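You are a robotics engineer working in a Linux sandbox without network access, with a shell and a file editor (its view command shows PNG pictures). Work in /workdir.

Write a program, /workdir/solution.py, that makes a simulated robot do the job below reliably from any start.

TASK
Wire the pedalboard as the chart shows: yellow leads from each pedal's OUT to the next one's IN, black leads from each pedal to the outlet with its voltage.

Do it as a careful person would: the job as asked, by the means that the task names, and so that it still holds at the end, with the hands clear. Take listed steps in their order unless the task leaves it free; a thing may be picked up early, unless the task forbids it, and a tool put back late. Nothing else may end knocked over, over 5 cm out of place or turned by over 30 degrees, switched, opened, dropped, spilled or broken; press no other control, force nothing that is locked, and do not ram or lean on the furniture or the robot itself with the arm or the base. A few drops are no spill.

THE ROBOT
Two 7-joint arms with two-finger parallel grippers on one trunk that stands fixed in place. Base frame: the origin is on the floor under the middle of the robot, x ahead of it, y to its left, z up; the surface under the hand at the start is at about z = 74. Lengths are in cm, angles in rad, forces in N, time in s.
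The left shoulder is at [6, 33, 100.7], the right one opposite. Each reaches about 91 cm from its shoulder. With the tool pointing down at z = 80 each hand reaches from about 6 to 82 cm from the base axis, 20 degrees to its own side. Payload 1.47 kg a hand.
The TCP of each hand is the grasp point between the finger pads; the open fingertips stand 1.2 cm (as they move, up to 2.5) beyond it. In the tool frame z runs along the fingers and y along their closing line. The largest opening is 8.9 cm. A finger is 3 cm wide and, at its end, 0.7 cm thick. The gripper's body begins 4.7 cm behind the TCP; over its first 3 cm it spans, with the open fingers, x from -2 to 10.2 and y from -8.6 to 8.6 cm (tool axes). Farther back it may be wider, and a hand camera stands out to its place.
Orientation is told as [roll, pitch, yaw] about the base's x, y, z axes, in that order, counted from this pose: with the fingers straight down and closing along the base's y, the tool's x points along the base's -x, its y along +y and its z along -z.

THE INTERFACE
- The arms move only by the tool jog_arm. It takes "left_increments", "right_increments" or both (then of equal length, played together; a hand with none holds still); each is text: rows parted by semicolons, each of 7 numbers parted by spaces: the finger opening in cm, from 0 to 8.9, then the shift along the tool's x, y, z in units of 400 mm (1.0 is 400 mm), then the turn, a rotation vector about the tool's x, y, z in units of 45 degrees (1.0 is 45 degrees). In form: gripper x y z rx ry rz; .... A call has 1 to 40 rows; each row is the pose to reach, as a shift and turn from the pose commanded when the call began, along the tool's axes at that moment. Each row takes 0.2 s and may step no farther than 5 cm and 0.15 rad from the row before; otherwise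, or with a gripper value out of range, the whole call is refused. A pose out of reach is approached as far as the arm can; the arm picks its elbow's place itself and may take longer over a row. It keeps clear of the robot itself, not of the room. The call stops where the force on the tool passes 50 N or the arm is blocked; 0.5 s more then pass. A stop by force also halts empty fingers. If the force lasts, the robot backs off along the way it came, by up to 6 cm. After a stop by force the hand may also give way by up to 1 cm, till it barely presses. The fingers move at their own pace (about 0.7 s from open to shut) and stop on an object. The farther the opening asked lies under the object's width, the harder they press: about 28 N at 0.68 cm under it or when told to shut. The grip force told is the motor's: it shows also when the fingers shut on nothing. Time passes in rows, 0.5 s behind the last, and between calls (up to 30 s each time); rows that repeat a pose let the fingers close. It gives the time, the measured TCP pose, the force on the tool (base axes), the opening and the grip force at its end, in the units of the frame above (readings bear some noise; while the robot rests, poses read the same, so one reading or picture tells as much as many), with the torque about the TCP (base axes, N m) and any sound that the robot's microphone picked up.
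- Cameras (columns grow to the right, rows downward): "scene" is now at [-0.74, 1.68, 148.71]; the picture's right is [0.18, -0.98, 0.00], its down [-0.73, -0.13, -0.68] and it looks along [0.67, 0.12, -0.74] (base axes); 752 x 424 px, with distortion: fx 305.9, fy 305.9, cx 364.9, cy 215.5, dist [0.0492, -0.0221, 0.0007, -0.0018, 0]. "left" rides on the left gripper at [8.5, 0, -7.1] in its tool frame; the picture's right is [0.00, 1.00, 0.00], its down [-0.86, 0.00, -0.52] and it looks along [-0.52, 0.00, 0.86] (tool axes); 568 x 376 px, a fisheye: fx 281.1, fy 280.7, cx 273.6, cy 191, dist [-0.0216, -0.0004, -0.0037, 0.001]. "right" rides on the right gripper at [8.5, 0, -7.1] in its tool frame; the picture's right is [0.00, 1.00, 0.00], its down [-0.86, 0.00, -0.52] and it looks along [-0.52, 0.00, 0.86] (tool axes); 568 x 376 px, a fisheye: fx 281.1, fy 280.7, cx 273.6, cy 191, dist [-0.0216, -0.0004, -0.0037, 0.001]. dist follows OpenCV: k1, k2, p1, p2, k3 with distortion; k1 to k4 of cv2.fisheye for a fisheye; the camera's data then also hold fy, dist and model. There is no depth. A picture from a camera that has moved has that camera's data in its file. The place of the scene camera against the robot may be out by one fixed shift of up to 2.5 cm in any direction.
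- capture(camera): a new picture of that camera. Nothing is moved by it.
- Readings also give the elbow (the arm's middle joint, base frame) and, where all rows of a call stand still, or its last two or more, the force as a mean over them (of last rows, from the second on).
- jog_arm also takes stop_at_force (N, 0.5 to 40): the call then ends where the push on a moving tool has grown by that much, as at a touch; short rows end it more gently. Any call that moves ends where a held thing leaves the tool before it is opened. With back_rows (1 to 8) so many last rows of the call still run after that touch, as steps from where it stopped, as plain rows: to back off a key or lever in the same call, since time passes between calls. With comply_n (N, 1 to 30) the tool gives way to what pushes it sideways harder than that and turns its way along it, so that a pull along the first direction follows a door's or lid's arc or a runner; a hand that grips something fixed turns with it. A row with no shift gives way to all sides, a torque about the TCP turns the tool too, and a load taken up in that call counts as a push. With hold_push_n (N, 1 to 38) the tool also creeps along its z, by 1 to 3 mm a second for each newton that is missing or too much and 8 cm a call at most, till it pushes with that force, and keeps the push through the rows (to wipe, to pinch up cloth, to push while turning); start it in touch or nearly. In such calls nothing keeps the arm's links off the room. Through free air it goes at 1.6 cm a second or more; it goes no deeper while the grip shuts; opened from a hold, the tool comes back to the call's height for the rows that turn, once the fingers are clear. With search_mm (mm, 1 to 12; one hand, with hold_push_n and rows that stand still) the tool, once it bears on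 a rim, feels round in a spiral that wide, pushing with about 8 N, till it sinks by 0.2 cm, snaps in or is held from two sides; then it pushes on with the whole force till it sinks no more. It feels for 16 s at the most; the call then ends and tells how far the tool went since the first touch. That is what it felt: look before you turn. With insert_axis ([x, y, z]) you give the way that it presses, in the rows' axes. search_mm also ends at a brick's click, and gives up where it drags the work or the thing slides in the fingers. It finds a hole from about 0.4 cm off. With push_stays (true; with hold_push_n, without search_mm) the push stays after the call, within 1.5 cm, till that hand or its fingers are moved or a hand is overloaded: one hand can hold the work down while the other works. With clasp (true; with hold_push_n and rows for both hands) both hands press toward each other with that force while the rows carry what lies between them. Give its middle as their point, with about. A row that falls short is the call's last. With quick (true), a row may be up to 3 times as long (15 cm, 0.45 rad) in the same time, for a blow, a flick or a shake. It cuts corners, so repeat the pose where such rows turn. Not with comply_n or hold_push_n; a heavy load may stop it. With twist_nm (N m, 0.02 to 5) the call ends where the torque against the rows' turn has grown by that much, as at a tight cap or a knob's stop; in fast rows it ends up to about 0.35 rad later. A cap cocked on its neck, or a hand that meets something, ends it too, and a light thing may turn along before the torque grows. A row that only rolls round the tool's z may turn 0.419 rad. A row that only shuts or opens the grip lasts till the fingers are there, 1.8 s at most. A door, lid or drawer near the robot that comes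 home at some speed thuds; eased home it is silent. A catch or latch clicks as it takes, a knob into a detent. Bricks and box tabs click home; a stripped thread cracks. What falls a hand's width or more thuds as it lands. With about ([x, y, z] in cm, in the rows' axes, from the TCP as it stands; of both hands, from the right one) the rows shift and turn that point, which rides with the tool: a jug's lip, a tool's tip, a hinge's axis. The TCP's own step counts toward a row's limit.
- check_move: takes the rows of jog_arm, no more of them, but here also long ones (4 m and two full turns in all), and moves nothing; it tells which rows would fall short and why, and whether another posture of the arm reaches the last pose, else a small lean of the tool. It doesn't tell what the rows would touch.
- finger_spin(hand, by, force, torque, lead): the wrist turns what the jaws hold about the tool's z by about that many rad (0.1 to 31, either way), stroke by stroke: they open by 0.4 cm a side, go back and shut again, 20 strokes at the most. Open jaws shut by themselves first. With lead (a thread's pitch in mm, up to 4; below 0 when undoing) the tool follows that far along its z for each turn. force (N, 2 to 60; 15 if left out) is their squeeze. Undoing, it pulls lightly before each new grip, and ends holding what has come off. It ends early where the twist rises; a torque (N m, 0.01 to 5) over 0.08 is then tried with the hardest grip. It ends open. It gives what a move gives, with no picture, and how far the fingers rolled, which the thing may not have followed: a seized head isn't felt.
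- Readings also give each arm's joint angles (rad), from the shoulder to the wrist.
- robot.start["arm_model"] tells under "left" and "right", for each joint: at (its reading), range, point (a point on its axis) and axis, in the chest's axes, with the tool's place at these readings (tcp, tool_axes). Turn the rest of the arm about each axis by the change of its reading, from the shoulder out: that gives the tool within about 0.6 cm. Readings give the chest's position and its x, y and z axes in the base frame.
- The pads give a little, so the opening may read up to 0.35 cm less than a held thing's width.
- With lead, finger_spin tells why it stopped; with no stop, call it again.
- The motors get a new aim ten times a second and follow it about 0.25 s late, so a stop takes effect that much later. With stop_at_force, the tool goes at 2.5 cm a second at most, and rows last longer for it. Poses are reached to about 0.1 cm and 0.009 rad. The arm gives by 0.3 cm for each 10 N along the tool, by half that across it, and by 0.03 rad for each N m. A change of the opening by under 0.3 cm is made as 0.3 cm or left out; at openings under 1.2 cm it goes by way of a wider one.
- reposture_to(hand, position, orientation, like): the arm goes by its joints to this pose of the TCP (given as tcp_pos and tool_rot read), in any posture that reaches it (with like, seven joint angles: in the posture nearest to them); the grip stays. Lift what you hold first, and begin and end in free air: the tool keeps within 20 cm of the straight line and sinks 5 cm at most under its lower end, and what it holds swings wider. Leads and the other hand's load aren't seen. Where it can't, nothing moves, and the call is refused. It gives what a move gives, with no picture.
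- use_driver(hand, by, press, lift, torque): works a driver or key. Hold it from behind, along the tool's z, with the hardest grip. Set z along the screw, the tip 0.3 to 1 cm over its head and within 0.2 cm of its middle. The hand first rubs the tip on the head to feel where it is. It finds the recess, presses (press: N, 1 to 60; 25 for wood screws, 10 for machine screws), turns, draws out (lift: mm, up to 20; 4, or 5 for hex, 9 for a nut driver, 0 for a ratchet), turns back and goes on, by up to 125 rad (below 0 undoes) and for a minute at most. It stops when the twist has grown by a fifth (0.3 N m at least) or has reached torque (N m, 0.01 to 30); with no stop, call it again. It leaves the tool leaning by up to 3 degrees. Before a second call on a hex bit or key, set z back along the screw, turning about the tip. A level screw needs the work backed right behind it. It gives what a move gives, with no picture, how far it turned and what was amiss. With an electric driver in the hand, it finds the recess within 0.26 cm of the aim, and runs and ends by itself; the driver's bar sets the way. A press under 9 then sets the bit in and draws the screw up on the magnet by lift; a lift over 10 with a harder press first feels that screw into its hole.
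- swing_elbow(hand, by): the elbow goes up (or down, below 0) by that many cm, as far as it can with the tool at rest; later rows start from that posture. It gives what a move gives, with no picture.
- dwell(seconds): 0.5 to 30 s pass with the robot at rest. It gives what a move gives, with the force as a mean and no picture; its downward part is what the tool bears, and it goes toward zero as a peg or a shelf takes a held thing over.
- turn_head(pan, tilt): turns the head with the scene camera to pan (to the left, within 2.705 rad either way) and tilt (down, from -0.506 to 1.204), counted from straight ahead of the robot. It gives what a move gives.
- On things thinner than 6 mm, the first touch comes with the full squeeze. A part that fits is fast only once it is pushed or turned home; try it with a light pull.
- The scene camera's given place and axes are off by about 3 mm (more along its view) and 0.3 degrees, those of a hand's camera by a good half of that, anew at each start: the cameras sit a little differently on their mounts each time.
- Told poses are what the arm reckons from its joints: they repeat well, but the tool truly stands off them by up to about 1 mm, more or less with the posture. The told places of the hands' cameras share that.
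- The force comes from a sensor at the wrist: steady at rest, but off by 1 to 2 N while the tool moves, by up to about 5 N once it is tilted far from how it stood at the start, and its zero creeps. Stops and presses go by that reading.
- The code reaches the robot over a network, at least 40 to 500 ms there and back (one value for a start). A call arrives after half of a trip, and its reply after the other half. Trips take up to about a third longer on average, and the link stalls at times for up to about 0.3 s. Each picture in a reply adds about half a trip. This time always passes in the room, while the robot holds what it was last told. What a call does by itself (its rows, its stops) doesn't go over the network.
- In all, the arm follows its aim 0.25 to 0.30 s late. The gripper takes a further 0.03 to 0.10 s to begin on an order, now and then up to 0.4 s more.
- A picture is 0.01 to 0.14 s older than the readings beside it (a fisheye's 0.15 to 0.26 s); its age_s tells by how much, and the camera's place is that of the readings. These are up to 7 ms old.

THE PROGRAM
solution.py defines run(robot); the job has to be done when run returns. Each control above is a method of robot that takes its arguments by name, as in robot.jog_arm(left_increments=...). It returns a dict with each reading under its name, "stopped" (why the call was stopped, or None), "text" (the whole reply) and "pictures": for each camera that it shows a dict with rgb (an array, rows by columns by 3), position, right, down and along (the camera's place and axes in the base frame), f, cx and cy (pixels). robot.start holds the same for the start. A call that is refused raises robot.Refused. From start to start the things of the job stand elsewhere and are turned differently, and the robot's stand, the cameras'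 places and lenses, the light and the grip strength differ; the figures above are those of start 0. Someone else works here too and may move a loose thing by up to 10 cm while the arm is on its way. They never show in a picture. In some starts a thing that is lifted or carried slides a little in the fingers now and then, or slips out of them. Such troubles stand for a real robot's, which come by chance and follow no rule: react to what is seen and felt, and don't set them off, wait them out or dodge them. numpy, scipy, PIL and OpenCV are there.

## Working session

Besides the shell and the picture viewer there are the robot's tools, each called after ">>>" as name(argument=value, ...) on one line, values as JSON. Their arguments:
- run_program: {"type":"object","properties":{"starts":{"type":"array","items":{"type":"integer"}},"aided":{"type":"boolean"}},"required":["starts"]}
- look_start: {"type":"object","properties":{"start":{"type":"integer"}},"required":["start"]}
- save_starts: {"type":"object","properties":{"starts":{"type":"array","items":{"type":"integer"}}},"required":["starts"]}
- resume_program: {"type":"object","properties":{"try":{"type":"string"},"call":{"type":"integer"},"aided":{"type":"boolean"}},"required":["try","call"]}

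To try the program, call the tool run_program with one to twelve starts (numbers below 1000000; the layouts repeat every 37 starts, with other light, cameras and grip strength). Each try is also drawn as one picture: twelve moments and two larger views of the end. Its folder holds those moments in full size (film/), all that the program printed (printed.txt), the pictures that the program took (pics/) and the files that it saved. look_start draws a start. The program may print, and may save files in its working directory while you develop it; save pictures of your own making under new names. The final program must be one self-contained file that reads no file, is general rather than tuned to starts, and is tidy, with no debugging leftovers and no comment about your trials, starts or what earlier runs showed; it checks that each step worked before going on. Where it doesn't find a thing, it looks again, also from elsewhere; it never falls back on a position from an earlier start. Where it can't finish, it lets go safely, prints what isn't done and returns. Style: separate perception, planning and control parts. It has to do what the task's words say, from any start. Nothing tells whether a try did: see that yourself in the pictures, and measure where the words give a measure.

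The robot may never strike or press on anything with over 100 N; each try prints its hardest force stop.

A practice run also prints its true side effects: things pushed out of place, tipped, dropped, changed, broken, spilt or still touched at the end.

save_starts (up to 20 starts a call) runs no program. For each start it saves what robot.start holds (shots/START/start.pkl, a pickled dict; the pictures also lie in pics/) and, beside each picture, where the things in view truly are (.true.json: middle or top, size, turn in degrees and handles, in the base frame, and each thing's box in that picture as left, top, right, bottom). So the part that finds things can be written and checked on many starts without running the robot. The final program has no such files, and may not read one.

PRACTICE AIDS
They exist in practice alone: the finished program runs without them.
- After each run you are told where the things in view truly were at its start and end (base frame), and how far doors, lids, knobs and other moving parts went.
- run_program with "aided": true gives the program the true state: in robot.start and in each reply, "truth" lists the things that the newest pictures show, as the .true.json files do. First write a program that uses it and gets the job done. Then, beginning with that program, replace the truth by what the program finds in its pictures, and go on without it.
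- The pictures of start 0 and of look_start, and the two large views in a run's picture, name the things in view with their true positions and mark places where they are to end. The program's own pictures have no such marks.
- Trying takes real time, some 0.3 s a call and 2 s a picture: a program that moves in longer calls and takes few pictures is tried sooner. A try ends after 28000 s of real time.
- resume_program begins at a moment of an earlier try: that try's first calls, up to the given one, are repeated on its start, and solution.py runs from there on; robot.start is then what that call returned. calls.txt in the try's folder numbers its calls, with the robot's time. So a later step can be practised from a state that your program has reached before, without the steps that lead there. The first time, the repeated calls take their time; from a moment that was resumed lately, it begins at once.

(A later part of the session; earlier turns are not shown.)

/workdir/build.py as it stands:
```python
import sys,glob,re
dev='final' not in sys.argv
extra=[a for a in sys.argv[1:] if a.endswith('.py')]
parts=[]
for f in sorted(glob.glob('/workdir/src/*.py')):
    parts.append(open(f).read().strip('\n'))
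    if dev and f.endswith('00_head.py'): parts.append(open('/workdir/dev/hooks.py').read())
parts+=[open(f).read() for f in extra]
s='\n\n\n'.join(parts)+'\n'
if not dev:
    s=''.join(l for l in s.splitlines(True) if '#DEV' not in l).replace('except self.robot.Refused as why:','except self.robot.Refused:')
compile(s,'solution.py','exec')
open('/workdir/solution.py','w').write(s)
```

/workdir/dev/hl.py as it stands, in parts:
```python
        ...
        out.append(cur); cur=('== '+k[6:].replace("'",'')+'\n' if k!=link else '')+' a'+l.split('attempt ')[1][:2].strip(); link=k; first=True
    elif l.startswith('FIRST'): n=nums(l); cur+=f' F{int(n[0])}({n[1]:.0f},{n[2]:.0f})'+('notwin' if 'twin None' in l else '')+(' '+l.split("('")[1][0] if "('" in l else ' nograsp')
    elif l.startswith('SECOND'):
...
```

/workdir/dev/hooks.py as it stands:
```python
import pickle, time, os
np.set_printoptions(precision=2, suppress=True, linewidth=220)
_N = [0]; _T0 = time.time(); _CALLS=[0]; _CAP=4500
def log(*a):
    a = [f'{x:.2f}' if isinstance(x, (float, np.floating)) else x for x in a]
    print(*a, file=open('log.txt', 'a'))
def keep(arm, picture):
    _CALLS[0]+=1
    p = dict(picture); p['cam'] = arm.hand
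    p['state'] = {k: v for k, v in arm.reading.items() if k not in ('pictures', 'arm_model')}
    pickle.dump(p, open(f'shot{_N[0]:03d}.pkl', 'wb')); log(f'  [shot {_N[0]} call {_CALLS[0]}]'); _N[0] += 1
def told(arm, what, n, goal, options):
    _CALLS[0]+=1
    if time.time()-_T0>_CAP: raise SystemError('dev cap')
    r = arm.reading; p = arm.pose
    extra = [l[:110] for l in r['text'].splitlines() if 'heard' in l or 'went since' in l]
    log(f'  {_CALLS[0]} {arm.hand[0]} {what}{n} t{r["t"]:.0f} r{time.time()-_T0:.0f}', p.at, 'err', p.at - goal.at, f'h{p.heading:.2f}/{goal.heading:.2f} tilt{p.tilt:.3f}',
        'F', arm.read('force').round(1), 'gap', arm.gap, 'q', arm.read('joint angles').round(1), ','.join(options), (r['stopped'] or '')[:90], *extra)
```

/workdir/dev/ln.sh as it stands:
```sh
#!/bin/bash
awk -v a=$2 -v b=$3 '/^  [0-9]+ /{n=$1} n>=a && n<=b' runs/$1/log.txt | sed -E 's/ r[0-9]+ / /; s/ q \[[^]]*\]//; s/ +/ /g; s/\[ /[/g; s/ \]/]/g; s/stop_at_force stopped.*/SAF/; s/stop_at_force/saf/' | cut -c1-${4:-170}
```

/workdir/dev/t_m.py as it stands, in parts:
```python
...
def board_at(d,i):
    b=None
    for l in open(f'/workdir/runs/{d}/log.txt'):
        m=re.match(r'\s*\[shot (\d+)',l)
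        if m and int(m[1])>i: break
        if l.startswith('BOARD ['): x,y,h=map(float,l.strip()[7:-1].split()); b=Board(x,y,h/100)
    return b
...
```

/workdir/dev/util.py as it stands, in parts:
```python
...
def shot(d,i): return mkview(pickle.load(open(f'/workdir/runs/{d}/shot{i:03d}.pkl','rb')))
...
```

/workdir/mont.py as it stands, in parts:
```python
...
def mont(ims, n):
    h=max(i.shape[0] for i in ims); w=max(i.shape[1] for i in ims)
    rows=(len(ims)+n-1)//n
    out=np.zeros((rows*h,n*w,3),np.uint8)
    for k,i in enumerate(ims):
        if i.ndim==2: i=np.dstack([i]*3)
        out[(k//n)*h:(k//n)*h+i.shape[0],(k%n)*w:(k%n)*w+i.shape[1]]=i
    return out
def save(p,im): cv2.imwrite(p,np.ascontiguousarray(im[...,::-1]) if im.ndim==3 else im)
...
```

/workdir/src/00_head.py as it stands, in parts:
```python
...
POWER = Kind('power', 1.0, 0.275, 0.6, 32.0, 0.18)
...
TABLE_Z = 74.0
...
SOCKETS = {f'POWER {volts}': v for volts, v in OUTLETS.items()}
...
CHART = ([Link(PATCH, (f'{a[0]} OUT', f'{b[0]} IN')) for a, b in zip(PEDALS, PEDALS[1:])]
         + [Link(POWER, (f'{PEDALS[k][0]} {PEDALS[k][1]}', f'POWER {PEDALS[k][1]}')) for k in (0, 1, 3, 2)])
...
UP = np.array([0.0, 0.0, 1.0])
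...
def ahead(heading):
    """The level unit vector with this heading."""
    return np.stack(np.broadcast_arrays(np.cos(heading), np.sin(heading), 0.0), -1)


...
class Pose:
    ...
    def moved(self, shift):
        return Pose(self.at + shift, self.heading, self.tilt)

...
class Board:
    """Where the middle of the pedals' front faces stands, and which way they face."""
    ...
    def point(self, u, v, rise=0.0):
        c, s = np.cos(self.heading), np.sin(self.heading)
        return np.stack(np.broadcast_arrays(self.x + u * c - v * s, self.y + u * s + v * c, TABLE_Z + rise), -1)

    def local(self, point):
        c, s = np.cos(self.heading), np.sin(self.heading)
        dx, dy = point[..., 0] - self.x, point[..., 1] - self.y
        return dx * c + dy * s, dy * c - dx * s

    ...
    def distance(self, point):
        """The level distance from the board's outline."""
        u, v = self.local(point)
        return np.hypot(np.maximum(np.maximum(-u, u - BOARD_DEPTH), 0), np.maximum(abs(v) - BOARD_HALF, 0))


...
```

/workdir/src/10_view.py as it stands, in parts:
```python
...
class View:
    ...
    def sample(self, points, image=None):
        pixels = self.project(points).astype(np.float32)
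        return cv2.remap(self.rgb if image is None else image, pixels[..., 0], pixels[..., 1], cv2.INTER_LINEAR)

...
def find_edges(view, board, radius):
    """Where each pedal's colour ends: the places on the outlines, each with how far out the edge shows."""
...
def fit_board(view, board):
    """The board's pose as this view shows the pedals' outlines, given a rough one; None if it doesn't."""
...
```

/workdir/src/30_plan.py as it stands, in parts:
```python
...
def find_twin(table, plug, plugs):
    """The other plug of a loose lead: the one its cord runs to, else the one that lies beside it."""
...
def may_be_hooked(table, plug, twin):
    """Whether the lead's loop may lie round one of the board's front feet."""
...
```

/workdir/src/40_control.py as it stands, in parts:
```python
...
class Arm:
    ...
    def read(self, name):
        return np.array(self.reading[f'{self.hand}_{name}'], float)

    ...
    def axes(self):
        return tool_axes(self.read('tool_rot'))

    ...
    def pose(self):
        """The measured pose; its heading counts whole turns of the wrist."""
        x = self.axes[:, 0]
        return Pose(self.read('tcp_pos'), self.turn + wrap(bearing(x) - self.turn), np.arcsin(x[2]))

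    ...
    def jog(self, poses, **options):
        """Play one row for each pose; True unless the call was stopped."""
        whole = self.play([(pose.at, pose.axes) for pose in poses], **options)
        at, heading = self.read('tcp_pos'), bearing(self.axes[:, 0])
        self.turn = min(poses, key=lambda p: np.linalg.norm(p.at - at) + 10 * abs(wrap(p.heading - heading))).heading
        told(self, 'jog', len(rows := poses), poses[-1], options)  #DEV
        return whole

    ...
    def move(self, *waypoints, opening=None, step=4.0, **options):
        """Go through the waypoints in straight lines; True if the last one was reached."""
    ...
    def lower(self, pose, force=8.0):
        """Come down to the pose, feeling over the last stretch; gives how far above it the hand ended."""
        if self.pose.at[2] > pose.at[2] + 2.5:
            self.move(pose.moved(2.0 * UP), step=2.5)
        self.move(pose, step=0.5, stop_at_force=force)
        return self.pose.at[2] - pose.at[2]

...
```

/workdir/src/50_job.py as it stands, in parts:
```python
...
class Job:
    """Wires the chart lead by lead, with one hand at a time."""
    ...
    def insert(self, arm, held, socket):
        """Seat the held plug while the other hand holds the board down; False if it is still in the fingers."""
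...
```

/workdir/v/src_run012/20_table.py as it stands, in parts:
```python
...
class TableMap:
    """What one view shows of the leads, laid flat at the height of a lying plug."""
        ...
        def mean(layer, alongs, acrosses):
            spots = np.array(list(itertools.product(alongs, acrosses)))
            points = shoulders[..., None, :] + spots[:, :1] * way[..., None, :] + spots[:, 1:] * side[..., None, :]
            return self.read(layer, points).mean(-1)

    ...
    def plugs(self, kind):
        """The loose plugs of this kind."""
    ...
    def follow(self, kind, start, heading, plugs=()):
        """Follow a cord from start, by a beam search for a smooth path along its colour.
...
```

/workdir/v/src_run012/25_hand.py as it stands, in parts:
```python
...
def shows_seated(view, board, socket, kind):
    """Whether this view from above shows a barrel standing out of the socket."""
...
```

View /workdir/v/a.png

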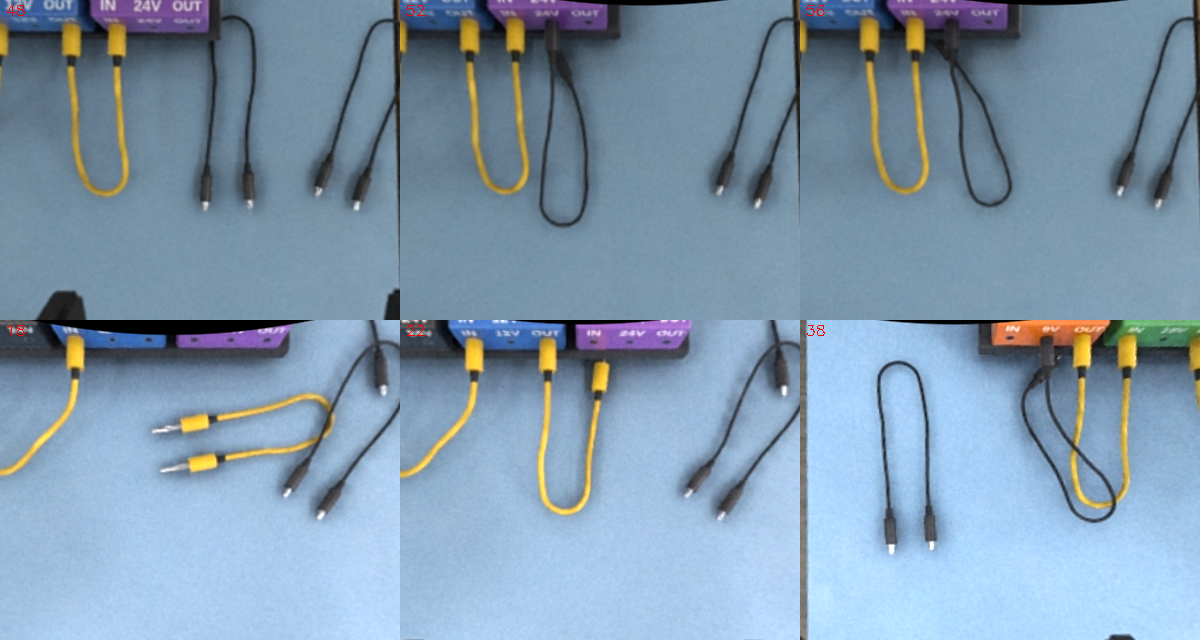

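```bash
cd /workdir && cat > dev/t_u.py <<'E'
from dev.util import *
from dev.hl_util import *
for d in sys.argv[1:]:
    L=[clean(l.strip()) for l in open(f'/workdir/runs/{d}/log.txt')]
    first=None;done=None;h=None
    for k,l in enumerate(L):
        if l.startswith('FIRST'): first=l; hooked=False
        m=re.search(r' h(-?[\d.]+)/',l)
        if m: lasth=float(m[1])
        if l.startswith('CARRY') and first: h=lasth; hooked='True' in l
        if l.startswith('INSERT') and first: done=first; sock=' '.join(l.split()[1:3]); first=None
        if l.startswith('SECOND') and done:
            n=nums(done); p=np.array(n[1:3]); hd=n[3]
            side='?' if 'twin None' in done else 'R' if (np.array(n[4:6])-p)@ahead(hd+np.pi/2)[:2]>0 else 'L'
            c=sorted(ast.literal_eval(l[7:l.index(' shown')].replace('inf','1e9')),key=lambda x:x[2])[0]
            opens=(side=='R')==(h>0)
            print(d[4:],f'{sock:11s} from ({p[0]:.0f},{p[1]-SOCKETS[sock]:+.0f}) h{h:.1f} {side}','opens ' if opens else 'closes','hook' if hooked else '    ',f'-> ({c[0][0]:.0f},{c[0][1]-SOCKETS[sock]:+.0f}) h{c[1]} c{c[2]:.0f}'); done=None
E
cat > dev/hl_util.py <<'E'
import re,ast
def clean(l): return re.sub(r'np\.float\d\d\(([^)]*)\)',r'\1',l).replace('np.True_','T').replace('np.False_','F').replace('array','')
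def nums(s): return [float(x) for x in re.findall(r'-?\d+\.?\d*(?:e-?\d+)?',s)]
E
python -m dev.t_u 019_start0 019_start1 019_start13 019_start26 | sort -k2,2; grep -A0 -m5 FIRST runs/019_start0/log.txt | sed -n 3p | cut -c1-150; dev/ln.sh 019_start13 445 452 150
```

```text
start0 DELAY 12V   from (-2,-26) h3.3 R opens       -> (-12,-27) h-1.3 c5
start0 DELAY IN    from (-16,+8) h2.1 R opens       -> (-18,+11) h1.8 c2
start0 DELAY OUT   from (-10,-5) h1.8 L closes      -> (-2,-5) h3.1 c19
start1 DELAY 12V   from (-9,-11) h2.7 R opens       -> (-26,-12) h-3.0 c9
start1 DELAY IN    from (-19,+15) h2.0 R opens       -> (-20,+10) h2.0 c1
start13 DELAY 12V   from (-15,-30) h2.8 L closes      -> (-28,-13) h-2.3 c4
start13 DELAY IN    from (-14,+10) h1.2 R opens       -> (-16,+11) h1.7 c2
start26 DELAY 12V   from (-13,-23) h3.0 R opens       -> (-18,-26) h-1.9 c317
start26 DELAY IN    from (-17,+10) h1.7 R opens       -> (-18,+11) h1.9 c2
start0 FUZZ 9V     from (-8,+1) h-3.0 R closes      -> (-2,-0) h-0.7 c4
start1 FUZZ 9V     from (-9,+3) h-2.5 R closes hook -> (-24,+11) h1.7 c3
start13 FUZZ 9V     from (-14,+6) h2.6 L closes      -> (-13,+8) h1.9 c5
start26 FUZZ 9V     from (-8,+4) h2.9 L closes      -> (-4,+12) h2.7 c314
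start0 PHASER 18V  from (-17,+21) h3.2 L closes      -> (-18,+20) h1.9 c8
start0 PHASER IN   from (-16,+1) h1.9 R opens       -> (-16,+11) h1.6 c2
start1 PHASER 18V  from (-18,+27) h-2.9 L opens       -> (-24,+24) h2.1 c4
start1 PHASER IN   from (-22,-2) h1.1 R opens       -> (-9,+11) h0.9 c2
start13 PHASER 18V  from (-22,+24) h2.9 L closes      -> (-18,+23) h2.2 c5
start13 PHASER IN   from (-13,+2) h2.2 R opens       -> (-16,+10) h1.6 c2
start26 PHASER 18V  from (-15,+17) h2.2 ? closes      -> (-7,+17) h2.9 c666
start26 PHASER IN   from (-16,+1) h2.1 R opens       -> (-16,+11) h1.7 c2
start0 REVERB 24V  from (-12,-7) h2.5 R opens       -> (-22,+6) h1.8 c3
start1 REVERB 24V  from (-24,-10) h-2.9 R closes      -> (-22,-12) h-2.4 c12
start1 REVERB IN   from (-14,+6) h2.0 R opens       -> (-10,+13) h1.5 c2
start13 REVERB 24V  from (-14,-8) h3.2 L closes      -> (-2,+0) h0.3 c5
start13 REVERB IN   from (-10,+3) h1.8 R opens       -> (-10,+11) h1.2 c2
start26 REVERB 24V  from (-11,-3) h2.8 L closes hook -> (-5,-5) h-0.1 c13
start26 REVERB IN   from (-15,+4) h1.4 R opens       -> (-14,+11) h1.5 c2
FIRST 4 [-16.11  -1.29] 2.08 twin [-19.61  -3.18] cost 0.31 ('left', 'DELAY IN', np.float64(0.0), np.True_)
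 446 r travel0 t818 [62.42 -20.54 92.96] err [0. 0.02 -0.04] h-2.87/-2.87 tilt-0.003 F [-0.5 -1.2 -0.4] gap 8.85 
 447 r jog3 t820 [62.4 -20.6 83.57] err [-0.02 -0.04 0.07] h-2.87/-2.87 tilt0.007 F [-0.6 -1.6 -0.5] gap 1.98 
 448 r jog3 t821 [62.38 -20.53 78.34] err [-0.04 0.03 -0.01] h-2.88/-2.87 tilt0.000 F [-0.8 -1.2 0.8] gap 1.98 
 449 r jog4 t822 [62.48 -20.57 77.4] err [0.06 -0.01 1.05] h-2.87/-2.87 tilt-0.009 F [-0.4 -1.5 1.3] gap 1.98 SAF
 450 r jog5 t825 [62.46 -20.44 92.92] err [-0.02 0.13 -0.08] h-2.87/-2.87 tilt-0.007 F [-0.4 -1.3 -0.5] gap 1.98 
LINK ('REVERB 24V', 'POWER 24V') attempt 3 empty ['POWER 24V']
 451 r travel0 t830 [48.63 -26.83 99.53] err [-0.02 -0.08 0.03] h-0.04/-0.03 tilt0.332 F [-0.5 -1.3 -0.4] gap 1.98 
 452 r jog2 t831 [48.66 -26.69 99.52] err [0.01 0.06 0.02] h-0.03/-0.03 tilt0.328 F [-0.7 -1.3 -0.4] gap 8.89 
 [shot 53 call 453]
SECOND [([-13.3, -38.4], 2.8, 459.7), ([-14.6, -42.2], 2.8, 735.1), ([-0.9, -19.6], -1.4, 17.8)] shown 35.50
 grasp None
TUG ('right', array([-6.94, -23.02]), array([-19., -39.]), np.float64(4.242138356156159))
```

```bash
cd /workdir && grep -l push_stays dev/*.py; grep -h push_stays runs/01[345]*/log.txt | cut -c1-200 | head; dev/ln.sh 019_start13 337 357 165
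```

```text
  3 r jog3 t59 r23 [58.9   9.02 83.32] err [ 0.09  0.07 -1.26] h0.00/0.00 tilt0.003 F [-0.4 -0.8  7.6] gap 0.00 q [ 0.7  0.9  0.   1.2 -0.   1.1  0.7] hold_push_n,push_stays 
 337 l jog2 t623 [65.78 4.41 84.78] err [0.06 -0.1 0.11] h-0.02/-0.02 tilt0.099 F [-0.3 -0.5 -0.3] gap 1.22 
 338 l jog8 t626 [65.73 4.51 80.83] err [0.01 0. -0.06] h-0.02/-0.02 tilt0.096 F [-0.4 -0.4 -0.2] gap 1.22 saf 
 339 l jog6 t628 [66.5 4.56 80.77] err [-0.42 0.08 -0.12] h-0.02/-0.02 tilt0.087 F [-0.6 -0.7 -1.5] gap 1.22 SAF
 ENTER 0.82 [-0.82 0.09 -0.12]
 340 l jog3 t645 [66.94 4.56 80.79] err [0.44 0. 0.02] h-0.02/-0.02 tilt0.078 F [-11.9 1.6 0.3] gap 1.22 hold_push_n,search_mm,insert_axis,about the left tool went s
 ENTER 0.38 [-0.38 0.09 -0.1]
 341 r nudge2 t646 [77.34 -16.7 83.78] err [0.53 0.06 1.41] h0.22/0.00 tilt0.319 F [2.1 -1.5 11.6] gap 0.00 
 BEAR [2.3 -0.4 11.9] 1.40
 342 r nudge2 t647 [77.28 -16.74 83.8] err [1.07 0.08 2.83] h0.22/0.00 tilt0.344 F [7.5 -0.5 23.3] gap 0.00 
 BEAR [7.7 0.6 23.6] 1.40
 343 r nudge2 t649 [77.31 -16.75 83.81] err [1.51 0.09 3.84] h0.22/0.00 tilt0.358 F [-1.7 -1.2 1.7] gap 0.00 stopped in row 2 (right hand): the arm was blocked; the 
 BEAR [-1.5 -0.1 2.] 1.00
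 344 r nudge2 t650 [77.26 -16.77 83.82] err [0.56 0.04 1.41] h0.22/0.00 tilt0.382 F [3.7 -1.4 12.7] gap 0.00 heard: snap
 BEAR [3.9 -0.3 13.] 1.40
 PUSH 0.38 [-11.5 2. 0.5] [-0. -0.03 -0.01] 1.22 other [-0.3 -1.2 -0.3]
 345 l nudge2 t651 [66.97 4.55 80.81] err [-0.42 -0.03 0.02] h-0.02/0.00 tilt0.070 F [-12.8 2.9 2.9] gap 1.22 
 PUSH 0.35 [-12.4 3.3 3.1] [-0.03 -0.03 -0.02] 1.22 other [4.3 -1.4 12.4]
 346 l nudge2 t652 [67.13 4.56 80.8] err [-0.71 -0.06 -0.04] h-0.02/0.00 tilt0.065 F [-19.5 4.5 5.1] gap 1.22 
 PUSH 0.19 [-19.1 4.9 5.3] [-0.01 -0.09 -0.03] 1.22 other [4.6 -1.2 12.2]
 347 l nudge2 t653 [67.21 4.54 80.77] err [-1.07 -0.15 -0.15] h-0.03/0.00 tilt0.054 F [-26.9 5.7 6.3] gap 1.22 
 PUSH 0.11 [-26.5 6.1 6.5] [-0.02 0.11 0.01] 1.22 other [5.1 -1.2 11.8]
 348 l nudge2 t654 [67.39 4.55 80.72] err [-1.35 -0.22 -0.32] h-0.03/0.00 tilt0.047 F [-30.6 5.8 5.9] gap 1.22 
 PUSH -0.07 [-30.2 6.2 6.1] [-0.02 0.06 0.02] 1.22 other [5.3 -1.2 11.7]
 349 l nudge2 t655 [67.87 4.57 80.63] err [-1.33 -0.28 -0.52] h-0.03/0.00 tilt0.040 F [-29.3 3.9 3.7] gap 1.22 
 PUSH -0.55 [-28.9 4.3 3.9] [0.18 0.17 0.22] 1.22 other [2.9 -1.3 12.5]
 350 l nudge2 t656 [68.15 4.6 80.65] err [-1.52 -0.27 -0.58] h-0.03/0.00 tilt0.030 F [-31.7 5.2 3.9] gap 1.22 
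 PUSH -0.83 [-31.3 5.6 4.1] [-0.11 0.13 -0.32] 1.22 other [0.4 -1.8 13.6]
 351 l jog3 t658 [68.14 4.62 80.64] err [-0.01 0.02 -0.01] h-0.03/-0.03 tilt0.033 F [-4.1 1.3 3.3] gap 1.22 
 352 r jog3 t660 [77.16 -16.77 83.82] err [-0.1 0. 0.] h0.22/0.22 tilt0.379 F [-2.1 -1.3 2.6] gap 0.00 
INSERT POWER 18V off [0.82 0.15 -0.25] tilt -0.06 yaw -0.01
 353 l jog1 t661 [68.14 4.61 80.53] err [0. -0.01 -0.11] h-0.03/-0.03 tilt0.031 F [-2.7 -0.2 0.6] gap 1.82 
 [shot 42 call 354]
BOARD None
 355 l jog1 t663 [66.27 4.5 80.76] err [0.07 0. -0.03] h-0.03/-0.02 tilt0.096 F [-0.7 -0.6 0.] gap 1.82 
 356 l jog1 t664 [66.24 4.58 80.71] err [-0.03 0.08 -0.05] h-0.02/-0.03 tilt0.094 F [-0.8 1.8 0.] gap 1.22 
 357 r nudge2 t665 [77.19 -16.78 83.82] err [0.58 0.04 1.4] h0.22/0.00 tilt0.402 F [1.4 -1.5 14.6] gap 0.00 
 BEAR [1.6 -0.4 14.9] 1.40
```

```bash
cd /workdir && cat > dev/t_p.py <<'E'
import sys,re
from dev.hl_util import *
for d in sys.argv[1:]:
    cur=[];ent=[];oth=0
    for l in open(f'/workdir/runs/{d}/log.txt'):
        l=l.strip()
        if l.startswith('ENTER'):
            e=nums(l)[0]
            if not ent or ent[-1]!=e: ent.append(e)
        if l.startswith('PUSH'): n=nums(l); cur.append(f'{n[0]:.2f}:{-n[1]:.0f}'); oth=n[-1]
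        if l.startswith('INSERT'):
            if 'V' in l.split()[2] or '-a' in d: print(d[-2:],' '.join(l.split()[1:3]),'E',ent,' '.join(cur),'snap' if 'snap' in l else 'NO',f'h{oth:.0f}')
            cur=[];ent=[]
E
python -m dev.t_p 019_start0 019_start1 019_start13 019_start26
```

```text
t0 FUZZ 9V E [0.83, -0.05] -0.05:1 -0.06:14 -0.43:15 snap h9
t0 POWER 9V E [0.9, 0.89, 0.46] 0.46:2 0.44:12 0.33:20 -0.10:18 snap h10
t0 PHASER 18V E [0.63] 0.63:-2 0.57:10 0.15:11 snap h10
t0 POWER 18V E [0.97, 0.42] 0.42:1 0.23:9 -0.04:12 snap h11
t0 REVERB 24V E [0.71, 0.12] 0.12:1 0.10:10 -0.27:13 snap h13
t0 POWER 24V E [0.86, 0.32] 0.32:2 0.28:11 -0.13:10 snap h12
t0 DELAY 12V E [0.77, 0.5] 0.50:12 0.48:13 0.21:16 0.02:21 snap h13
t0 POWER 12V E [0.9, -0.06]  snap h13
t1 FUZZ 9V E [0.79, 0.35] 0.35:7 0.34:12 -0.03:12 snap h13
t1 POWER 9V E [0.84, 0.53] 0.53:5 0.52:13 0.07:13 snap h28
t1 PHASER 18V E [0.77, 0.48] 0.48:10 0.46:11 0.39:18 0.30:25 0.10:28 -0.49:23 -1.04:22 NO h15
t1 PHASER 18V E [] 0.94:-0 0.92:10 0.86:18 0.78:24 0.45:27 0.02:24 -0.54:24 -0.99:22 NO h15
t1 PHASER 18V E [] 0.98:-1 0.96:11 0.93:17 0.48:18 snap h13
t1 POWER 18V E [0.77, 0.5] 0.50:2 0.49:13 0.39:24 0.02:23 snap h28
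t1 REVERB 24V E [0.72, 0.23]  snap h28
t1 POWER 24V E [0.86, 0.56] 0.56:4 0.54:14 0.44:22 0.06:23 snap h28
t1 DELAY 12V E [0.7] 0.70:-0 0.69:8 0.49:13 0.12:13 snap h27
t1 POWER 12V E [0.73, 0.25]  snap h27
13 FUZZ 9V E [0.74, 0.43] 0.43:10 0.40:13 0.04:13 snap h12
13 POWER 9V E [1.05, 0.63] 0.63:-1 0.62:14 0.32:15 snap h11
13 PHASER 18V E [0.68] 0.68:0 0.59:9 0.15:8 snap h12
13 POWER 18V E [0.82, 0.38] 0.38:12 0.35:12 0.19:19 0.11:26 -0.07:30 -0.55:29 -0.83:31 NO h14
13 POWER 18V E [] 0.96:0 0.94:11 0.88:19 0.67:22 0.39:24 0.05:27 -0.24:29 -0.69:28 NO h12
13 POWER 18V E [] 0.99:1 0.97:12 0.91:20 0.68:22 0.40:25 0.06:27 -0.29:29 -0.59:31 -1.14:28 NO h14
13 REVERB 24V E [0.79, 0.56] 0.56:10 0.53:13 0.26:16 0.07:22 snap h12
13 DELAY 12V E [0.72, 0.47] 0.47:10 0.45:12 0.36:18 0.11:23 -0.08:28 snap h12
13 POWER 12V E [0.84, 0.5] 0.50:14 0.48:13 0.42:20 -0.03:19 snap h12
26 FUZZ 9V E [0.7] 0.70:1 0.62:8 0.43:14 0.03:14 snap h12
26 POWER 9V E [0.98, 0.44] 0.44:1 0.43:7 0.23:13 -0.03:17 snap h29
26 PHASER 18V E [0.6] 0.60:6 0.30:7 0.02:10 snap h28
26 REVERB 24V E [0.88, 0.37] 0.37:11 0.08:13 snap h32
26 POWER 24V E [0.82, 0.46] 0.46:6 0.46:14 0.40:20 -0.04:20 snap h30
26 DELAY 12V E [0.82, 0.56] 0.56:7 0.55:14 0.51:19 0.08:19 snap h31
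26 POWER 12V E [1.08, 0.09]  snap h31
```

```bash
cd /workdir && cat > dev/e12.py <<'E'
def run(robot):
    J=Job(robot); L,R=J.arms['left'],J.arms['right']; R.opening=L.opening=0.0; R.turn=L.turn=0.0
    back=-ahead(-0.025)
    way=R.axes.T@(0.25*back-UP); way/=np.linalg.norm(way)
    for opts in (dict(hold_push_n=36,push_stays=True),dict(hold_push_n=36,push_stays=True,insert_axis=way.tolist())):
        try:
            R.jog([R.pose]*10,**opts); log(R.reading['text'][:600])
        except robot.Refused as why: log('REF',why); continue
        L.jog([L.pose]*3); log('other',np.array(L.reading['right_force']))
        L.move(L.pose.moved(0.3*ahead(0.0)),step=0.1,stop_at_force=1.0); log('other',np.array(L.reading['right_force']))
        L.jog([L.pose]*3); log('other',np.array(L.reading['right_force']))
        R.reading=L.reading
        R.jog([R.pose]*3)
E
python build.py dev/e12.py
```

```text
(no output)
```

>>> resume_program(try="019_start13", call=26)

```text
start 13: the program ran to its end; ended at 69 s after 10 calls; force stops 0; side effects: pb board is still touched; pb patch0 b is still touched; picture: runs/020_start13/film.png
truly, at the start (base frame, cm): patch lead middle [59.5, 11.9, 74.3]; patch plug middle [52.7, 18.6, 74.7], turned 14.0 degrees; patch plug middle [56.0, 20.8, 74.7], turned -3.0 degrees; patch lead middle [49.9, -2.9, 74.3]; patch plug middle [51.6, 6.5, 74.7], turned -41.0 degrees; patch plug middle [55.3, 5.0, 74.7], turned -58.0 degrees; patch lead middle [58.5, -21.2, 74.3]; patch plug middle [54.8, -12.3, 74.7], turned -8.0 degrees; patch plug middle [58.7, -11.6, 74.7], turned -24.0 degrees; power lead middle [58.3, 38.6, 74.3]; power plug middle [48.2, 39.4, 74.6], turned 56.0 degrees; power plug middle [49.3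, 43.2, 74.6], turned -90.0 degrees; power lead middle [64.8, 28.9, 74.3]; power plug middle [55.6, 31.5, 74.6], turned 53.0 degrees; power plug middle [57.5, 35.0, 74.6], turned -113.0 degrees; power lead middle [64.2, -25.6, 74.4]
truly, at the end (base frame, cm): patch lead middle [56.2, 17.8, 75.9]; patch plug middle [53.8, 28.9, 74.7], turned 178.0 degrees; patch plug middle [67.9, 18.1, 78.7], turned -72.0 degrees; patch lead middle [49.9, -2.9, 74.3]; patch plug middle [51.6, 6.5, 74.7], turned -41.0 degrees; patch plug middle [55.3, 5.0, 74.7], turned -58.0 degrees; patch lead middle [58.5, -21.2, 74.3]; patch plug middle [54.8, -12.3, 74.7], turned -8.0 degrees; patch plug middle [58.7, -11.6, 74.7], turned -24.0 degrees; power lead middle [58.3, 38.6, 74.3]; power plug middle [48.2, 39.4, 74.6], turned 56.0 degrees; power plug middle [49.3, 43.2, 74.6], turned -90.0 degrees; power lead middle [64.8, 28.9, 74.3]; power plug middle [55.6, 31.6, 74.6], turned 60.0 degrees; power plug middle [57.5, 35.0, 74.6], turned -111.0 degrees; power lead middle [64.2, -25.6, 74.4]
```

```bash
cd /workdir && sed -E 's/ q \[[^]]*\]//; s/ +/ /g' runs/020_start13/log.txt | cut -c1-220 | grep -v -e '^left' -e '^t:' -e '^right_[tjeg]' -e '^chest' -e '^right_fi'
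```

```text
 1 r jog10 t56 r100 [74.35 0.61 83.79] err [0.92 0.43 0.01] h0.46/0.46 tilt0.307 F [-15.9 -8.2 31.3] gap 0.00 hold_push_n,push_stays 
right_force: [-15.9, -8.2, 31.3]
right_mean force: [-13.4, -6.91, 25.65]
right_still pressing with: 36
 2 l jog3 t57 r103 [65.89 18.17 80.67] err [0. 0. 0.] h-0.03/-0.03 tilt0.094 F [-3. 0.8 -0.9] gap 1.41 
other [-15.6 -8.1 31.3]
 3 l jog3 t58 r105 [65.9 18.18 80.67] err [-0.29 0.01 0. ] h-0.03/-0.03 tilt0.096 F [-0.9 0.3 -2.1] gap 1.41 stop_at_force stopped in row 2 (left hand): the force on the tool changed by as much as was asked; the c
other [-15.7 -8. 31.2]
 4 l jog3 t60 r108 [65.9 18.18 80.67] err [0. 0. 0.] h-0.03/-0.03 tilt0.094 F [-0.5 0.5 -2.3] gap 1.41 
other [-15.8 -7.9 31.3]
 5 r jog3 t61 r111 [74.37 0.62 83.79] err [0.01 0.01 0. ] h0.46/0.46 tilt0.307 F [-15.6 -8.1 31.2] gap 0.00 
 6 r jog10 t64 r117 [74.35 0.61 83.8 ] err [-0.02 -0.01 0.01] h0.46/0.46 tilt0.314 F [-20. -11.3 42.3] gap 0.00 hold_push_n,push_stays,insert_axis 
right_force: [-20.0, -11.3, 42.3]
right_mean force: [-19.14, -10.73, 39.87]
right_still pressing with: 36
 7 l jog3 t65 r120 [65.9 18.18 80.68] err [0. 0. 0.01] h-0.03/-0.03 tilt0.094 F [ 0.8 0.8 -3.1] gap 1.41 
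other [-20.1 -11.5 42.3]
 8 l jog3 t66 r123 [65.92 18.17 80.7 ] err [-0.28 -0.01 0.02] h-0.02/-0.03 tilt0.091 F [-2.2 1.1 -1.1] gap 1.41 stop_at_force stopped in row 2 (left hand): the force on the tool changed by as much as was asked; the c
other [-0.9 -0.4 1.4]
 9 l jog3 t67 r126 [65.92 18.17 80.7 ] err [0. 0. 0.] h-0.02/-0.02 tilt0.091 F [-2.7 1.1 -0.6] gap 1.41 
other [-0.9 0.4 2.4]
 10 r jog3 t69 r128 [74.43 0.63 83.79] err [0. 0. 0.] h0.46/0.46 tilt0.314 F [-0.7 0.5 2.5] gap 0.00 
```

```bash
cd /workdir && cat > dev/e12.py <<'E'
def run(robot):
    J=Job(robot); L,R=J.arms['left'],J.arms['right']; R.opening=L.opening=0.0; R.turn=L.turn=0.0
    back=-ahead(-0.025); p0=R.pose
    for k in (0.2,0.3):
        way=R.axes.T@(k*(back-ahead(R.pose.heading))-UP); way/=np.linalg.norm(way)
        R.jog([R.pose]*12,hold_push_n=34,push_stays=True,insert_axis=way.tolist())
        L.jog([L.pose]*3); log('other',np.array(L.reading['right_force']))
        R.jog([R.pose.moved(0.3*UP)]*2)
        R.jog([R.pose.moved(1.0*UP)]*2)
        R.move(p0.moved(1.0*UP)); R.move(p0.moved(1.0*UP))
        R.lower(p0.moved(-0.7*UP),4.0)
E
python build.py dev/e12.py
```

```text
(no output)
```

>>> resume_program(try="019_start13", call=26)

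```text
start 13: the program ran to its end; ended at 74 s after 14 calls; force stops 0; side effects: pb patch0 b is still touched; picture: runs/021_start13/film.png
truly, at the start (base frame, cm): patch lead middle [59.5, 11.9, 74.3]; patch plug middle [52.7, 18.6, 74.7], turned 14.0 degrees; patch plug middle [56.0, 20.8, 74.7], turned -3.0 degrees; patch lead middle [49.9, -2.9, 74.3]; patch plug middle [51.6, 6.5, 74.7], turned -41.0 degrees; patch plug middle [55.3, 5.0, 74.7], turned -58.0 degrees; patch lead middle [58.5, -21.2, 74.3]; patch plug middle [54.8, -12.3, 74.7], turned -8.0 degrees; patch plug middle [58.7, -11.6, 74.7], turned -24.0 degrees; power lead middle [58.3, 38.6, 74.3]; power plug middle [48.2, 39.4, 74.6], turned 56.0 degrees; power plug middle [49.3, 43.2, 74.6], turned -90.0 degrees; power lead middle [64.8, 28.9, 74.3]; power plug middle [55.6, 31.5, 74.6], turned 53.0 degrees; power plug middle [57.5, 35.0, 74.6], turned -113.0 degrees; power lead middle [64.2, -25.6, 74.4]
truly, at the end (base frame, cm): patch lead middle [56.2, 17.8, 75.9]; patch plug middle [53.8, 28.9, 74.7], turned 178.0 degrees; patch plug middle [67.9, 18.1, 78.7], turned -100.0 degrees; patch lead middle [49.9, -2.9, 74.3]; patch plug middle [51.6, 6.5, 74.7], turned -41.0 degrees; patch plug middle [55.3, 5.0, 74.7], turned -58.0 degrees; patch lead middle [58.5, -21.2, 74.3]; patch plug middle [54.8, -12.3, 74.7], turned -8.0 degrees; patch plug middle [58.7, -11.6, 74.7], turned -24.0 degrees; power lead middle [58.3, 38.6, 74.3]; power plug middle [48.2, 39.4, 74.6], turned 56.0 degrees; power plug middle [49.3, 43.2, 74.6], turned -90.0 degrees; power lead middle [64.8, 28.9, 74.3]; power plug middle [55.6, 31.6, 74.6], turned 60.0 degrees; power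 plug middle [57.5, 35.0, 74.6], turned -111.0 degrees; power lead middle [64.2, -25.6, 74.4]
```

```bash
cd /workdir && dev/ln.sh 021_start13 1 30 170; python - <<'E'
import re,glob,numpy as np
ok=[];bl=[]
for f in glob.glob('/workdir/runs/019*/log.txt'):
    L=open(f).read().splitlines()
    for l,n in zip(L,L[1:]):
        if ' nudge' in l and 'BEAR' in n:
            e=np.array(re.search(r'err \[([^]]*)\]',l)[1].split(),float)
            (bl if 'blocked' in l else ok).append((np.linalg.norm(e),e[2]))
print(np.round(sorted(ok)[-12:],2).T, np.round(sorted(bl)[:12],2).T)
E
```

```text
 1 r jog12 t57 [73.38 0.13 83.8] err [-0.05 -0.05 0.02] h0.46/0.46 tilt0.352 F [0.1 0.2 0.7] gap 0.00 hold_push_n,push_stays,insert_axis stopped in row 12 (right hand): t
 2 l jog3 t58 [65.89 18.18 80.67] err [0. 0.01 0.] h-0.03/-0.03 tilt0.094 F [-3.8 0.7 0.5] gap 1.41 
other [0.3 0. 2.5]
 3 r jog2 t59 [73.39 0.14 83.97] err [0.01 0.01 -0.13] h0.46/0.46 tilt0.352 F [-0.2 -0.1 0.1] gap 0.00 
 4 r jog2 t60 [73.31 0.11 85.04] err [-0.08 -0.03 0.07] h0.46/0.46 tilt0.352 F [-0.2 -0.2 0.2] gap 0.00 
 5 r jog1 t61 [73.53 0.14 84.84] err [0.1 -0.04 0.06] h0.46/0.46 tilt0.300 F [-0.1 -0.1 0.1] gap 0.00 
 6 r jog1 t62 [73.37 0.28 84.8] err [-0.06 0.1 0.02] h0.46/0.46 tilt0.300 F [-0.2 -0.1 0.1] gap 0.00 
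 7 r jog4 t64 [73.46 0.15 83.78] err [0.03 -0.03 0.7] h0.46/0.46 tilt0.299 F [-0.6 -0.4 1.] gap 0.00 SAF
 8 r jog12 t67 [72.88 -0.02 83.81] err [-0.58 -0.17 0.03] h0.46/0.46 tilt0.365 F [0.2 -0.2 0.3] gap 0.00 hold_push_n,push_stays,insert_axis stopped in row 12 (right hand)
 9 l jog3 t69 [65.89 18.19 80.66] err [0. 0.01 -0.01] h-0.03/-0.03 tilt0.098 F [-0.3 0. -0.5] gap 1.41 
other [-0.2 -0.1 0.2]
 10 r jog2 t70 [72.88 -0.01 84.1] err [0. 0.01 -0.01] h0.46/0.46 tilt0.366 F [-0.1 -0.1 0.1] gap 0.00 
 11 r jog2 t71 [72.99 -0.06 85.08] err [0.11 -0.05 -0.02] h0.46/0.46 tilt0.366 F [0. -0.1 0.] gap 0.00 
 12 r jog1 t72 [73.4 0.24 84.79] err [-0.03 0.06 0.01] h0.46/0.46 tilt0.296 F [-0.2 -0.2 0.] gap 0.00 
 13 r jog1 t73 [73.38 0.12 84.75] err [-0.05 -0.06 -0.03] h0.46/0.46 tilt0.296 F [0.1 -0.1 0.] gap 0.00 
 14 r jog4 t74 [73.53 0.22 83.76] err [0.1 0.04 0.68] h0.46/0.46 tilt0.296 F [-0.2 -0.2 0.9] gap 0.00 SAF
[[3.04 3.04 3.05 3.05 3.05 3.06 3.06 3.06 3.06 3.06 3.07 3.08]
 [2.85 2.85 2.85 2.84 2.87 2.86 2.87 2.84 2.85 2.84 2.85 2.84]] [[3.63 3.66 3.66 3.68 3.68 3.79 3.8  3.83 3.9  4.08 4.12 4.13]
 [3.42 3.4  3.42 3.43 3.45 3.58 3.54 3.61 3.68 3.82 3.88 3.84]]
```

```bash
cd /workdir && grep -n -B8 'NOT SEATED FUZZ OUT' runs/019_start0/log.txt | grep -e shot -e travel -e jog | cut -c1-170 | tail -4; python - <<'E'
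import sys; sys.argv=['x']
sys.path.insert(0,'/workdir')
from dev.t_m import *
d='019_start26'; v=shot(d,32); b=board_at(d,32); t=TableMap(v,b); P=t.plugs(POWER)
for p in P:
    path,re_=t.follow(POWER,p.tail,p.heading+np.pi,[q for q in P if q is not p])
    print(np.array(b.local(p.middle)),len(path),np.array(b.local(path[-1])),b.distance(path).min(),[round(float(c),1) for c,_ in re_], may_be_hooked(t,p,find_twin(t,p,P)))
d='019_start0'
save('v/a.png',mont([shot(d,i).rgb.astype(np.uint8) for i in (74,76)],2))
E
```

```text
954-  632 r travel0 t1238 r3949 [ 35.99 -52.03 103.73] err [-0.02 -0.01  0.03] h-0.50/-0.50 tilt0.201 F [ 0.1  0.4 -0.5] gap 0.00 q [-0.6 -0.6  0.   2.4  0.   1.1 -0.1]  
956-  633 l travel0 t1240 r3952 [64.39 30.84 93.05] err [-0.03 -0.05  0.05] h-0.00/-0.00 tilt0.548 F [ 0.7 -1.2 -0.1] gap 1.88 q [-0.3  0.2  0.4  2.2 -0.2  0.2  0.2]  
957-  634 l jog2 t1242 r3953 [64.44 30.86 89.94] err [ 0.02 -0.03 -0.06] h0.00/-0.00 tilt0.549 F [ 0.6 -1.2 -0.6] gap 8.84 q [-0.3  0.2  0.3  2.2 -0.3  0.2  0.3]  
958-  [shot 74 call 635]
[-17.19  40.01] 71 [-18.51  35.64] 7.908345270541787 [2.8, 139.7, 46.5] False
[-17.18  36.04] 71 [-18.44  39.55] 7.9200600923872075 [3.1, 161.9, 64.4] False
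[-8.34 26.71] 71 [-11.09  13.68] 0.0 [723.5, 503.7, 80.3] False
[-7.22 30.52] 63 [-0.53 28.53] 0.0 [210.9, 84.5, 27.9] False
```

View /workdir/v/a.png

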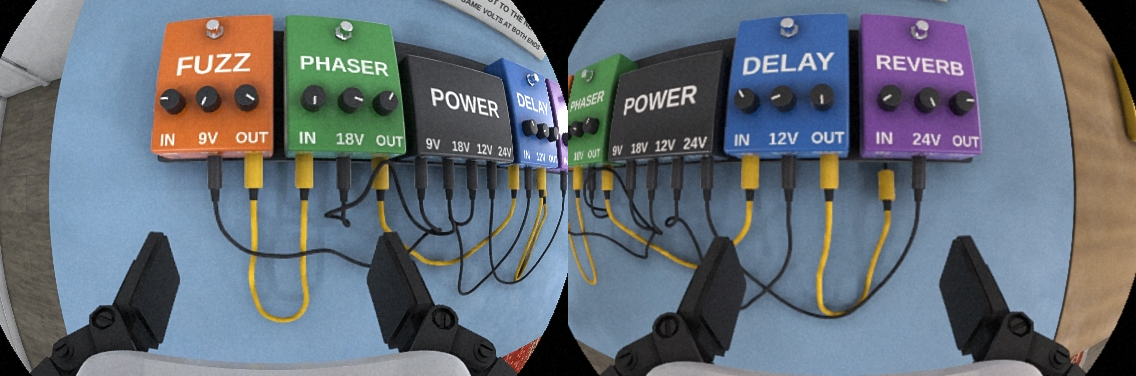

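```bash
cd /workdir && for s in 0 13; do grep '^BOARD' runs/019_start$s/log.txt | tr -d '\n' | sed 's/BOARD//g; s/  */ /g'; echo; done; python - <<'E'
import sys; sys.argv=['x']
sys.path.insert(0,'/workdir')
from dev.t_m import *
d='019_start0'
for i,pl in zip((74,75,76),(17,0,-17)):
    v=shot(d,i); b=board_at(d,i); f=fit_board(v,b); print(np.array([f.x,f.y,100*f.heading]),[s for l in CHART for s in l.sockets if abs(SOCKETS[s]-pl)<8.5 and not shows_seated(v,f,s,l.kind)])
E
```

```text
 [70.58 13.4 -0.27] [70.45 13.54 0.38] [70.51 13.28 -0.25] [70.5 13.2 -0.06] [70.5 13.41 -0.17] [70.55 13.24 -0.02] [70.67 13.27 -0.21] [70.61 13.32 -0.14] [70.73 12.85 -0.87] [70.82 13.13 -0.94] [70.78 12.71 -0.83] [70.79 13.24 -1.11] [70.88 13.64 -0.09] [70.97 13.23 -0.17] [70.9 13.89 -0.1 ]
 [69.11 2.91 -2.57] [68.86 2.87 -1.8 ] [69.13 2.89 -2.48] [69.18 2.84 -2.02] [68.89 2.85 -1.75] [69.2 2.97 -2.36] [68.8 2.85 -1.83] [69.06 2.64 -1.48] [69.22 2.81 -1.93] [69.39 3.01 -2.28] [69.35 2.9 -2.36] [69.41 2.91 -2.32] None None None [69.66 2.96 -3.34] [69.63 2.95 -3.16] [69.73 3.02 -3.27]
[70.89 13.09  0.57] []
[70.83 13.73  0.69] []
[70.88 13.26  0.05] []
```

```bash
cd /workdir && cat > dev/t_e.py <<'E'
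from dev.t_m import *
def befores(d):
    out=[];i=None
    L=open(f'/workdir/runs/{d}/log.txt').read().splitlines()
    for k,l in enumerate(L):
        m=re.match(r'\s*\[shot (\d+)',l)
        if m: i=int(m[1])
        if l.startswith('BOARD') and L[k-1].startswith('HOLD'): out.append(i)
    return out
if __name__=='__main__':
    d=sys.argv[1]; true=Board(*map(float,sys.argv[2].split(',')))
    for i in befores(d)[int(sys.argv[3]):]+[int(a) for a in sys.argv[4:]]:
        v=shot(d,i); u,vv,rise,du,dv,out=find_edges(v,true,2.5); f=fit_board(v,true)
        s=f'{i} cam v{true.local(v.position)[1]:.1f} fit {f and np.array([f.x-true.x,f.y-true.y])}'
        for key in sorted(set(vv[dv!=0]),reverse=True):
            k=(vv==key)&(dv!=0); s+=f' | {key:.1f}:'+','.join(f'{o:.1f}' for o in (out*dv)[k])
        print(s)
E
python -m dev.t_e 019_start0 70.85,13.13,0.0 4 75
```

```text
21 cam v-14.9 fit [-0.18  0.14] | -7.4:0.1,0.1 | -16.6:0.1,0.1 | -27.0:0.3,0.3
37 cam v22.5 fit [-0.22  0.2 ] | 27.0:0.0,0.0 | 17.8:0.2,0.2 | 7.4:0.5,0.5,0.9
46 cam v4.7 fit [-0.12 -0.28] | 16.6:-0.3,-0.3
50 cam v11.7 fit [-0.04  0.  ] | 27.0:-0.3,-0.3,-2.3 | 16.6:-0.0,-0.0 | 7.4:0.1,0.1
54 cam v1.6 fit [-0.07 -0.41] | 16.6:-0.4,-0.4,-0.8 | -16.6:0.7,0.7
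58 cam v-22.9 fit [-0.07  0.11] | -7.4:0.1,0.1,-1.3 | -17.8:0.1,0.1 | -27.0:0.1,0.1
62 cam v-4.6 fit [0.03 0.52] | -16.6:0.5,0.5,-1.7
66 cam v-11.2 fit [0.12 0.1 ] | -7.4:0.1,0.1 | -16.6:0.1,0.1 | -27.0:0.1,0.1,2.1
73 cam v-1.5 fit [0.05 0.75] | -16.6:0.7,0.7,0.9
75 cam v0.8 fit [-0.01 -0.3 ] | 27.0:-0.4,-0.5,-0.5,-0.5,-0.5 | 16.6:-0.2,-0.2,-0.3,-0.2,-0.2 | -16.6:0.6,0.7,2.4,0.7,0.7
```

```bash
cd /workdir && cat > dev/t_e2.py <<'E'
from dev.t_e import *
for d in ('019_start0','019_start1','019_start13','019_start26'):
    rows=[]
    for i in befores(d):
        v=shot(d,i); b=board_at(d,i); u,vv,rise,du,dv,out=find_edges(v,b,1.2); cu,cv_=b.local(v.position)
        h=v.position[2]-TABLE_Z-7
        e=[(key,np.median(out[(vv==key)&(dv!=0)]),dv[(vv==key)&(dv!=0)][0]) for key in set(vv[dv!=0])]
        near=[(k,o,s) for k,o,s in e if abs(k-cv_)<8.2]
        if len(near)==2:
            off=np.mean([o*s for k,o,s in near])
            rows+=[(s*(k-cv_)/h,o-off*s,k) for k,o,s in e]
    rows.sort(); print(d[4:],f'h{h:.1f}',' '.join(f'{a:.2f}:{o:+.2f}' for a,o,k in rows))
E
python -m dev.t_e2
```

```text
start0 h11.5 0.10:-0.12 0.12:-0.11 0.14:+0.01 0.14:-0.10 0.14:-0.08 0.35:+0.02 0.35:+0.01 0.37:-0.09 0.40:-0.09 0.40:-0.09 0.42:-0.09 0.45:+0.01 0.46:+0.02 0.66:-0.08 0.68:-0.10 0.68:+0.01 0.69:-0.11 0.71:-0.12 1.02:-0.54 1.04:-0.50 1.06:-0.17 1.30:-0.37 1.31:-0.37 1.35:-0.03 1.38:-0.01 1.57:-0.27
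start1 h11.5 0.12:+0.02 0.12:+0.03 0.13:+0.03 0.14:+0.02 0.15:+0.02 0.27:+0.02 0.36:+0.02 0.39:+0.01 0.39:+0.03 0.40:+0.01 0.40:+0.01 0.40:+0.03 0.42:+0.01 0.43:+0.02 0.53:+0.02 0.65:+0.02 0.67:+0.02 0.67:+0.03 0.68:+0.02 0.69:+0.03 1.03:-0.04 1.03:-0.07 1.05:-0.01 1.18:+0.02 1.29:+0.06 1.29:-0.07 1.30:-0.01 1.32:+0.02 1.58:+0.22
start13 h11.4 0.10:+0.03 0.12:+0.09 0.12:+0.08 0.13:+0.05 0.14:+0.03 0.14:+0.11 0.37:+0.08 0.39:+0.06 0.40:+0.06 0.40:+0.08 0.40:+0.04 0.40:+0.08 0.40:+0.04 0.43:+0.08 0.66:+0.11 0.67:+0.03 0.67:+0.05 0.68:+0.09 0.70:+0.08 0.71:+0.03 1.01:+0.01 1.02:+0.10 1.05:+0.11 1.05:+0.01 1.28:+0.18 1.29:+0.20 1.31:+0.08 1.31:+0.07 1.59:+0.15
start26 h11.6 0.12:-0.02 0.13:-0.06 0.13:-0.06 0.13:-0.04 0.15:-0.06 0.15:-0.06 0.35:-0.06 0.36:-0.04 0.37:-0.07 0.39:-0.02 0.41:-0.02 0.42:-0.07 0.43:-0.04 0.45:-0.06 0.66:-0.06 0.66:-0.06 0.68:-0.04 0.68:-0.06 0.68:-0.02 0.69:-0.06 1.04:-0.27 1.04:-0.23 1.04:-0.34 1.05:-0.30 1.25:-0.26 1.27:-0.27 1.31:-0.16 1.33:-0.22 1.57:-0.18
```

```bash
cd /workdir && cat > dev/t_e3.py <<'E'
from dev.t_e import *
import dev.util as U
d='019_start0'; v=shot(d,73); b=Board(70.85,13.13,0.0)
Ug,V=np.meshgrid(np.arange(13,-2,-1/25),np.arange(20,-20,-1/25),indexing='ij')
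im=np.clip(v.sample(b.point(Ug,V,7.0))*1.3,0,255).astype(np.uint8).copy()
for e in (16.6,7.4,6.2,-6.2,-7.4,-16.6,0): cv2.line(im,(int((20-e)*25),0),(int((20-e)*25),40),(255,0,0),1); cv2.line(im,(int((20-e)*25),290),(int((20-e)*25),375),(255,0,0),1)
save('v/a.png',im)
E
python -m dev.t_e3
```

```text
(no output)
```

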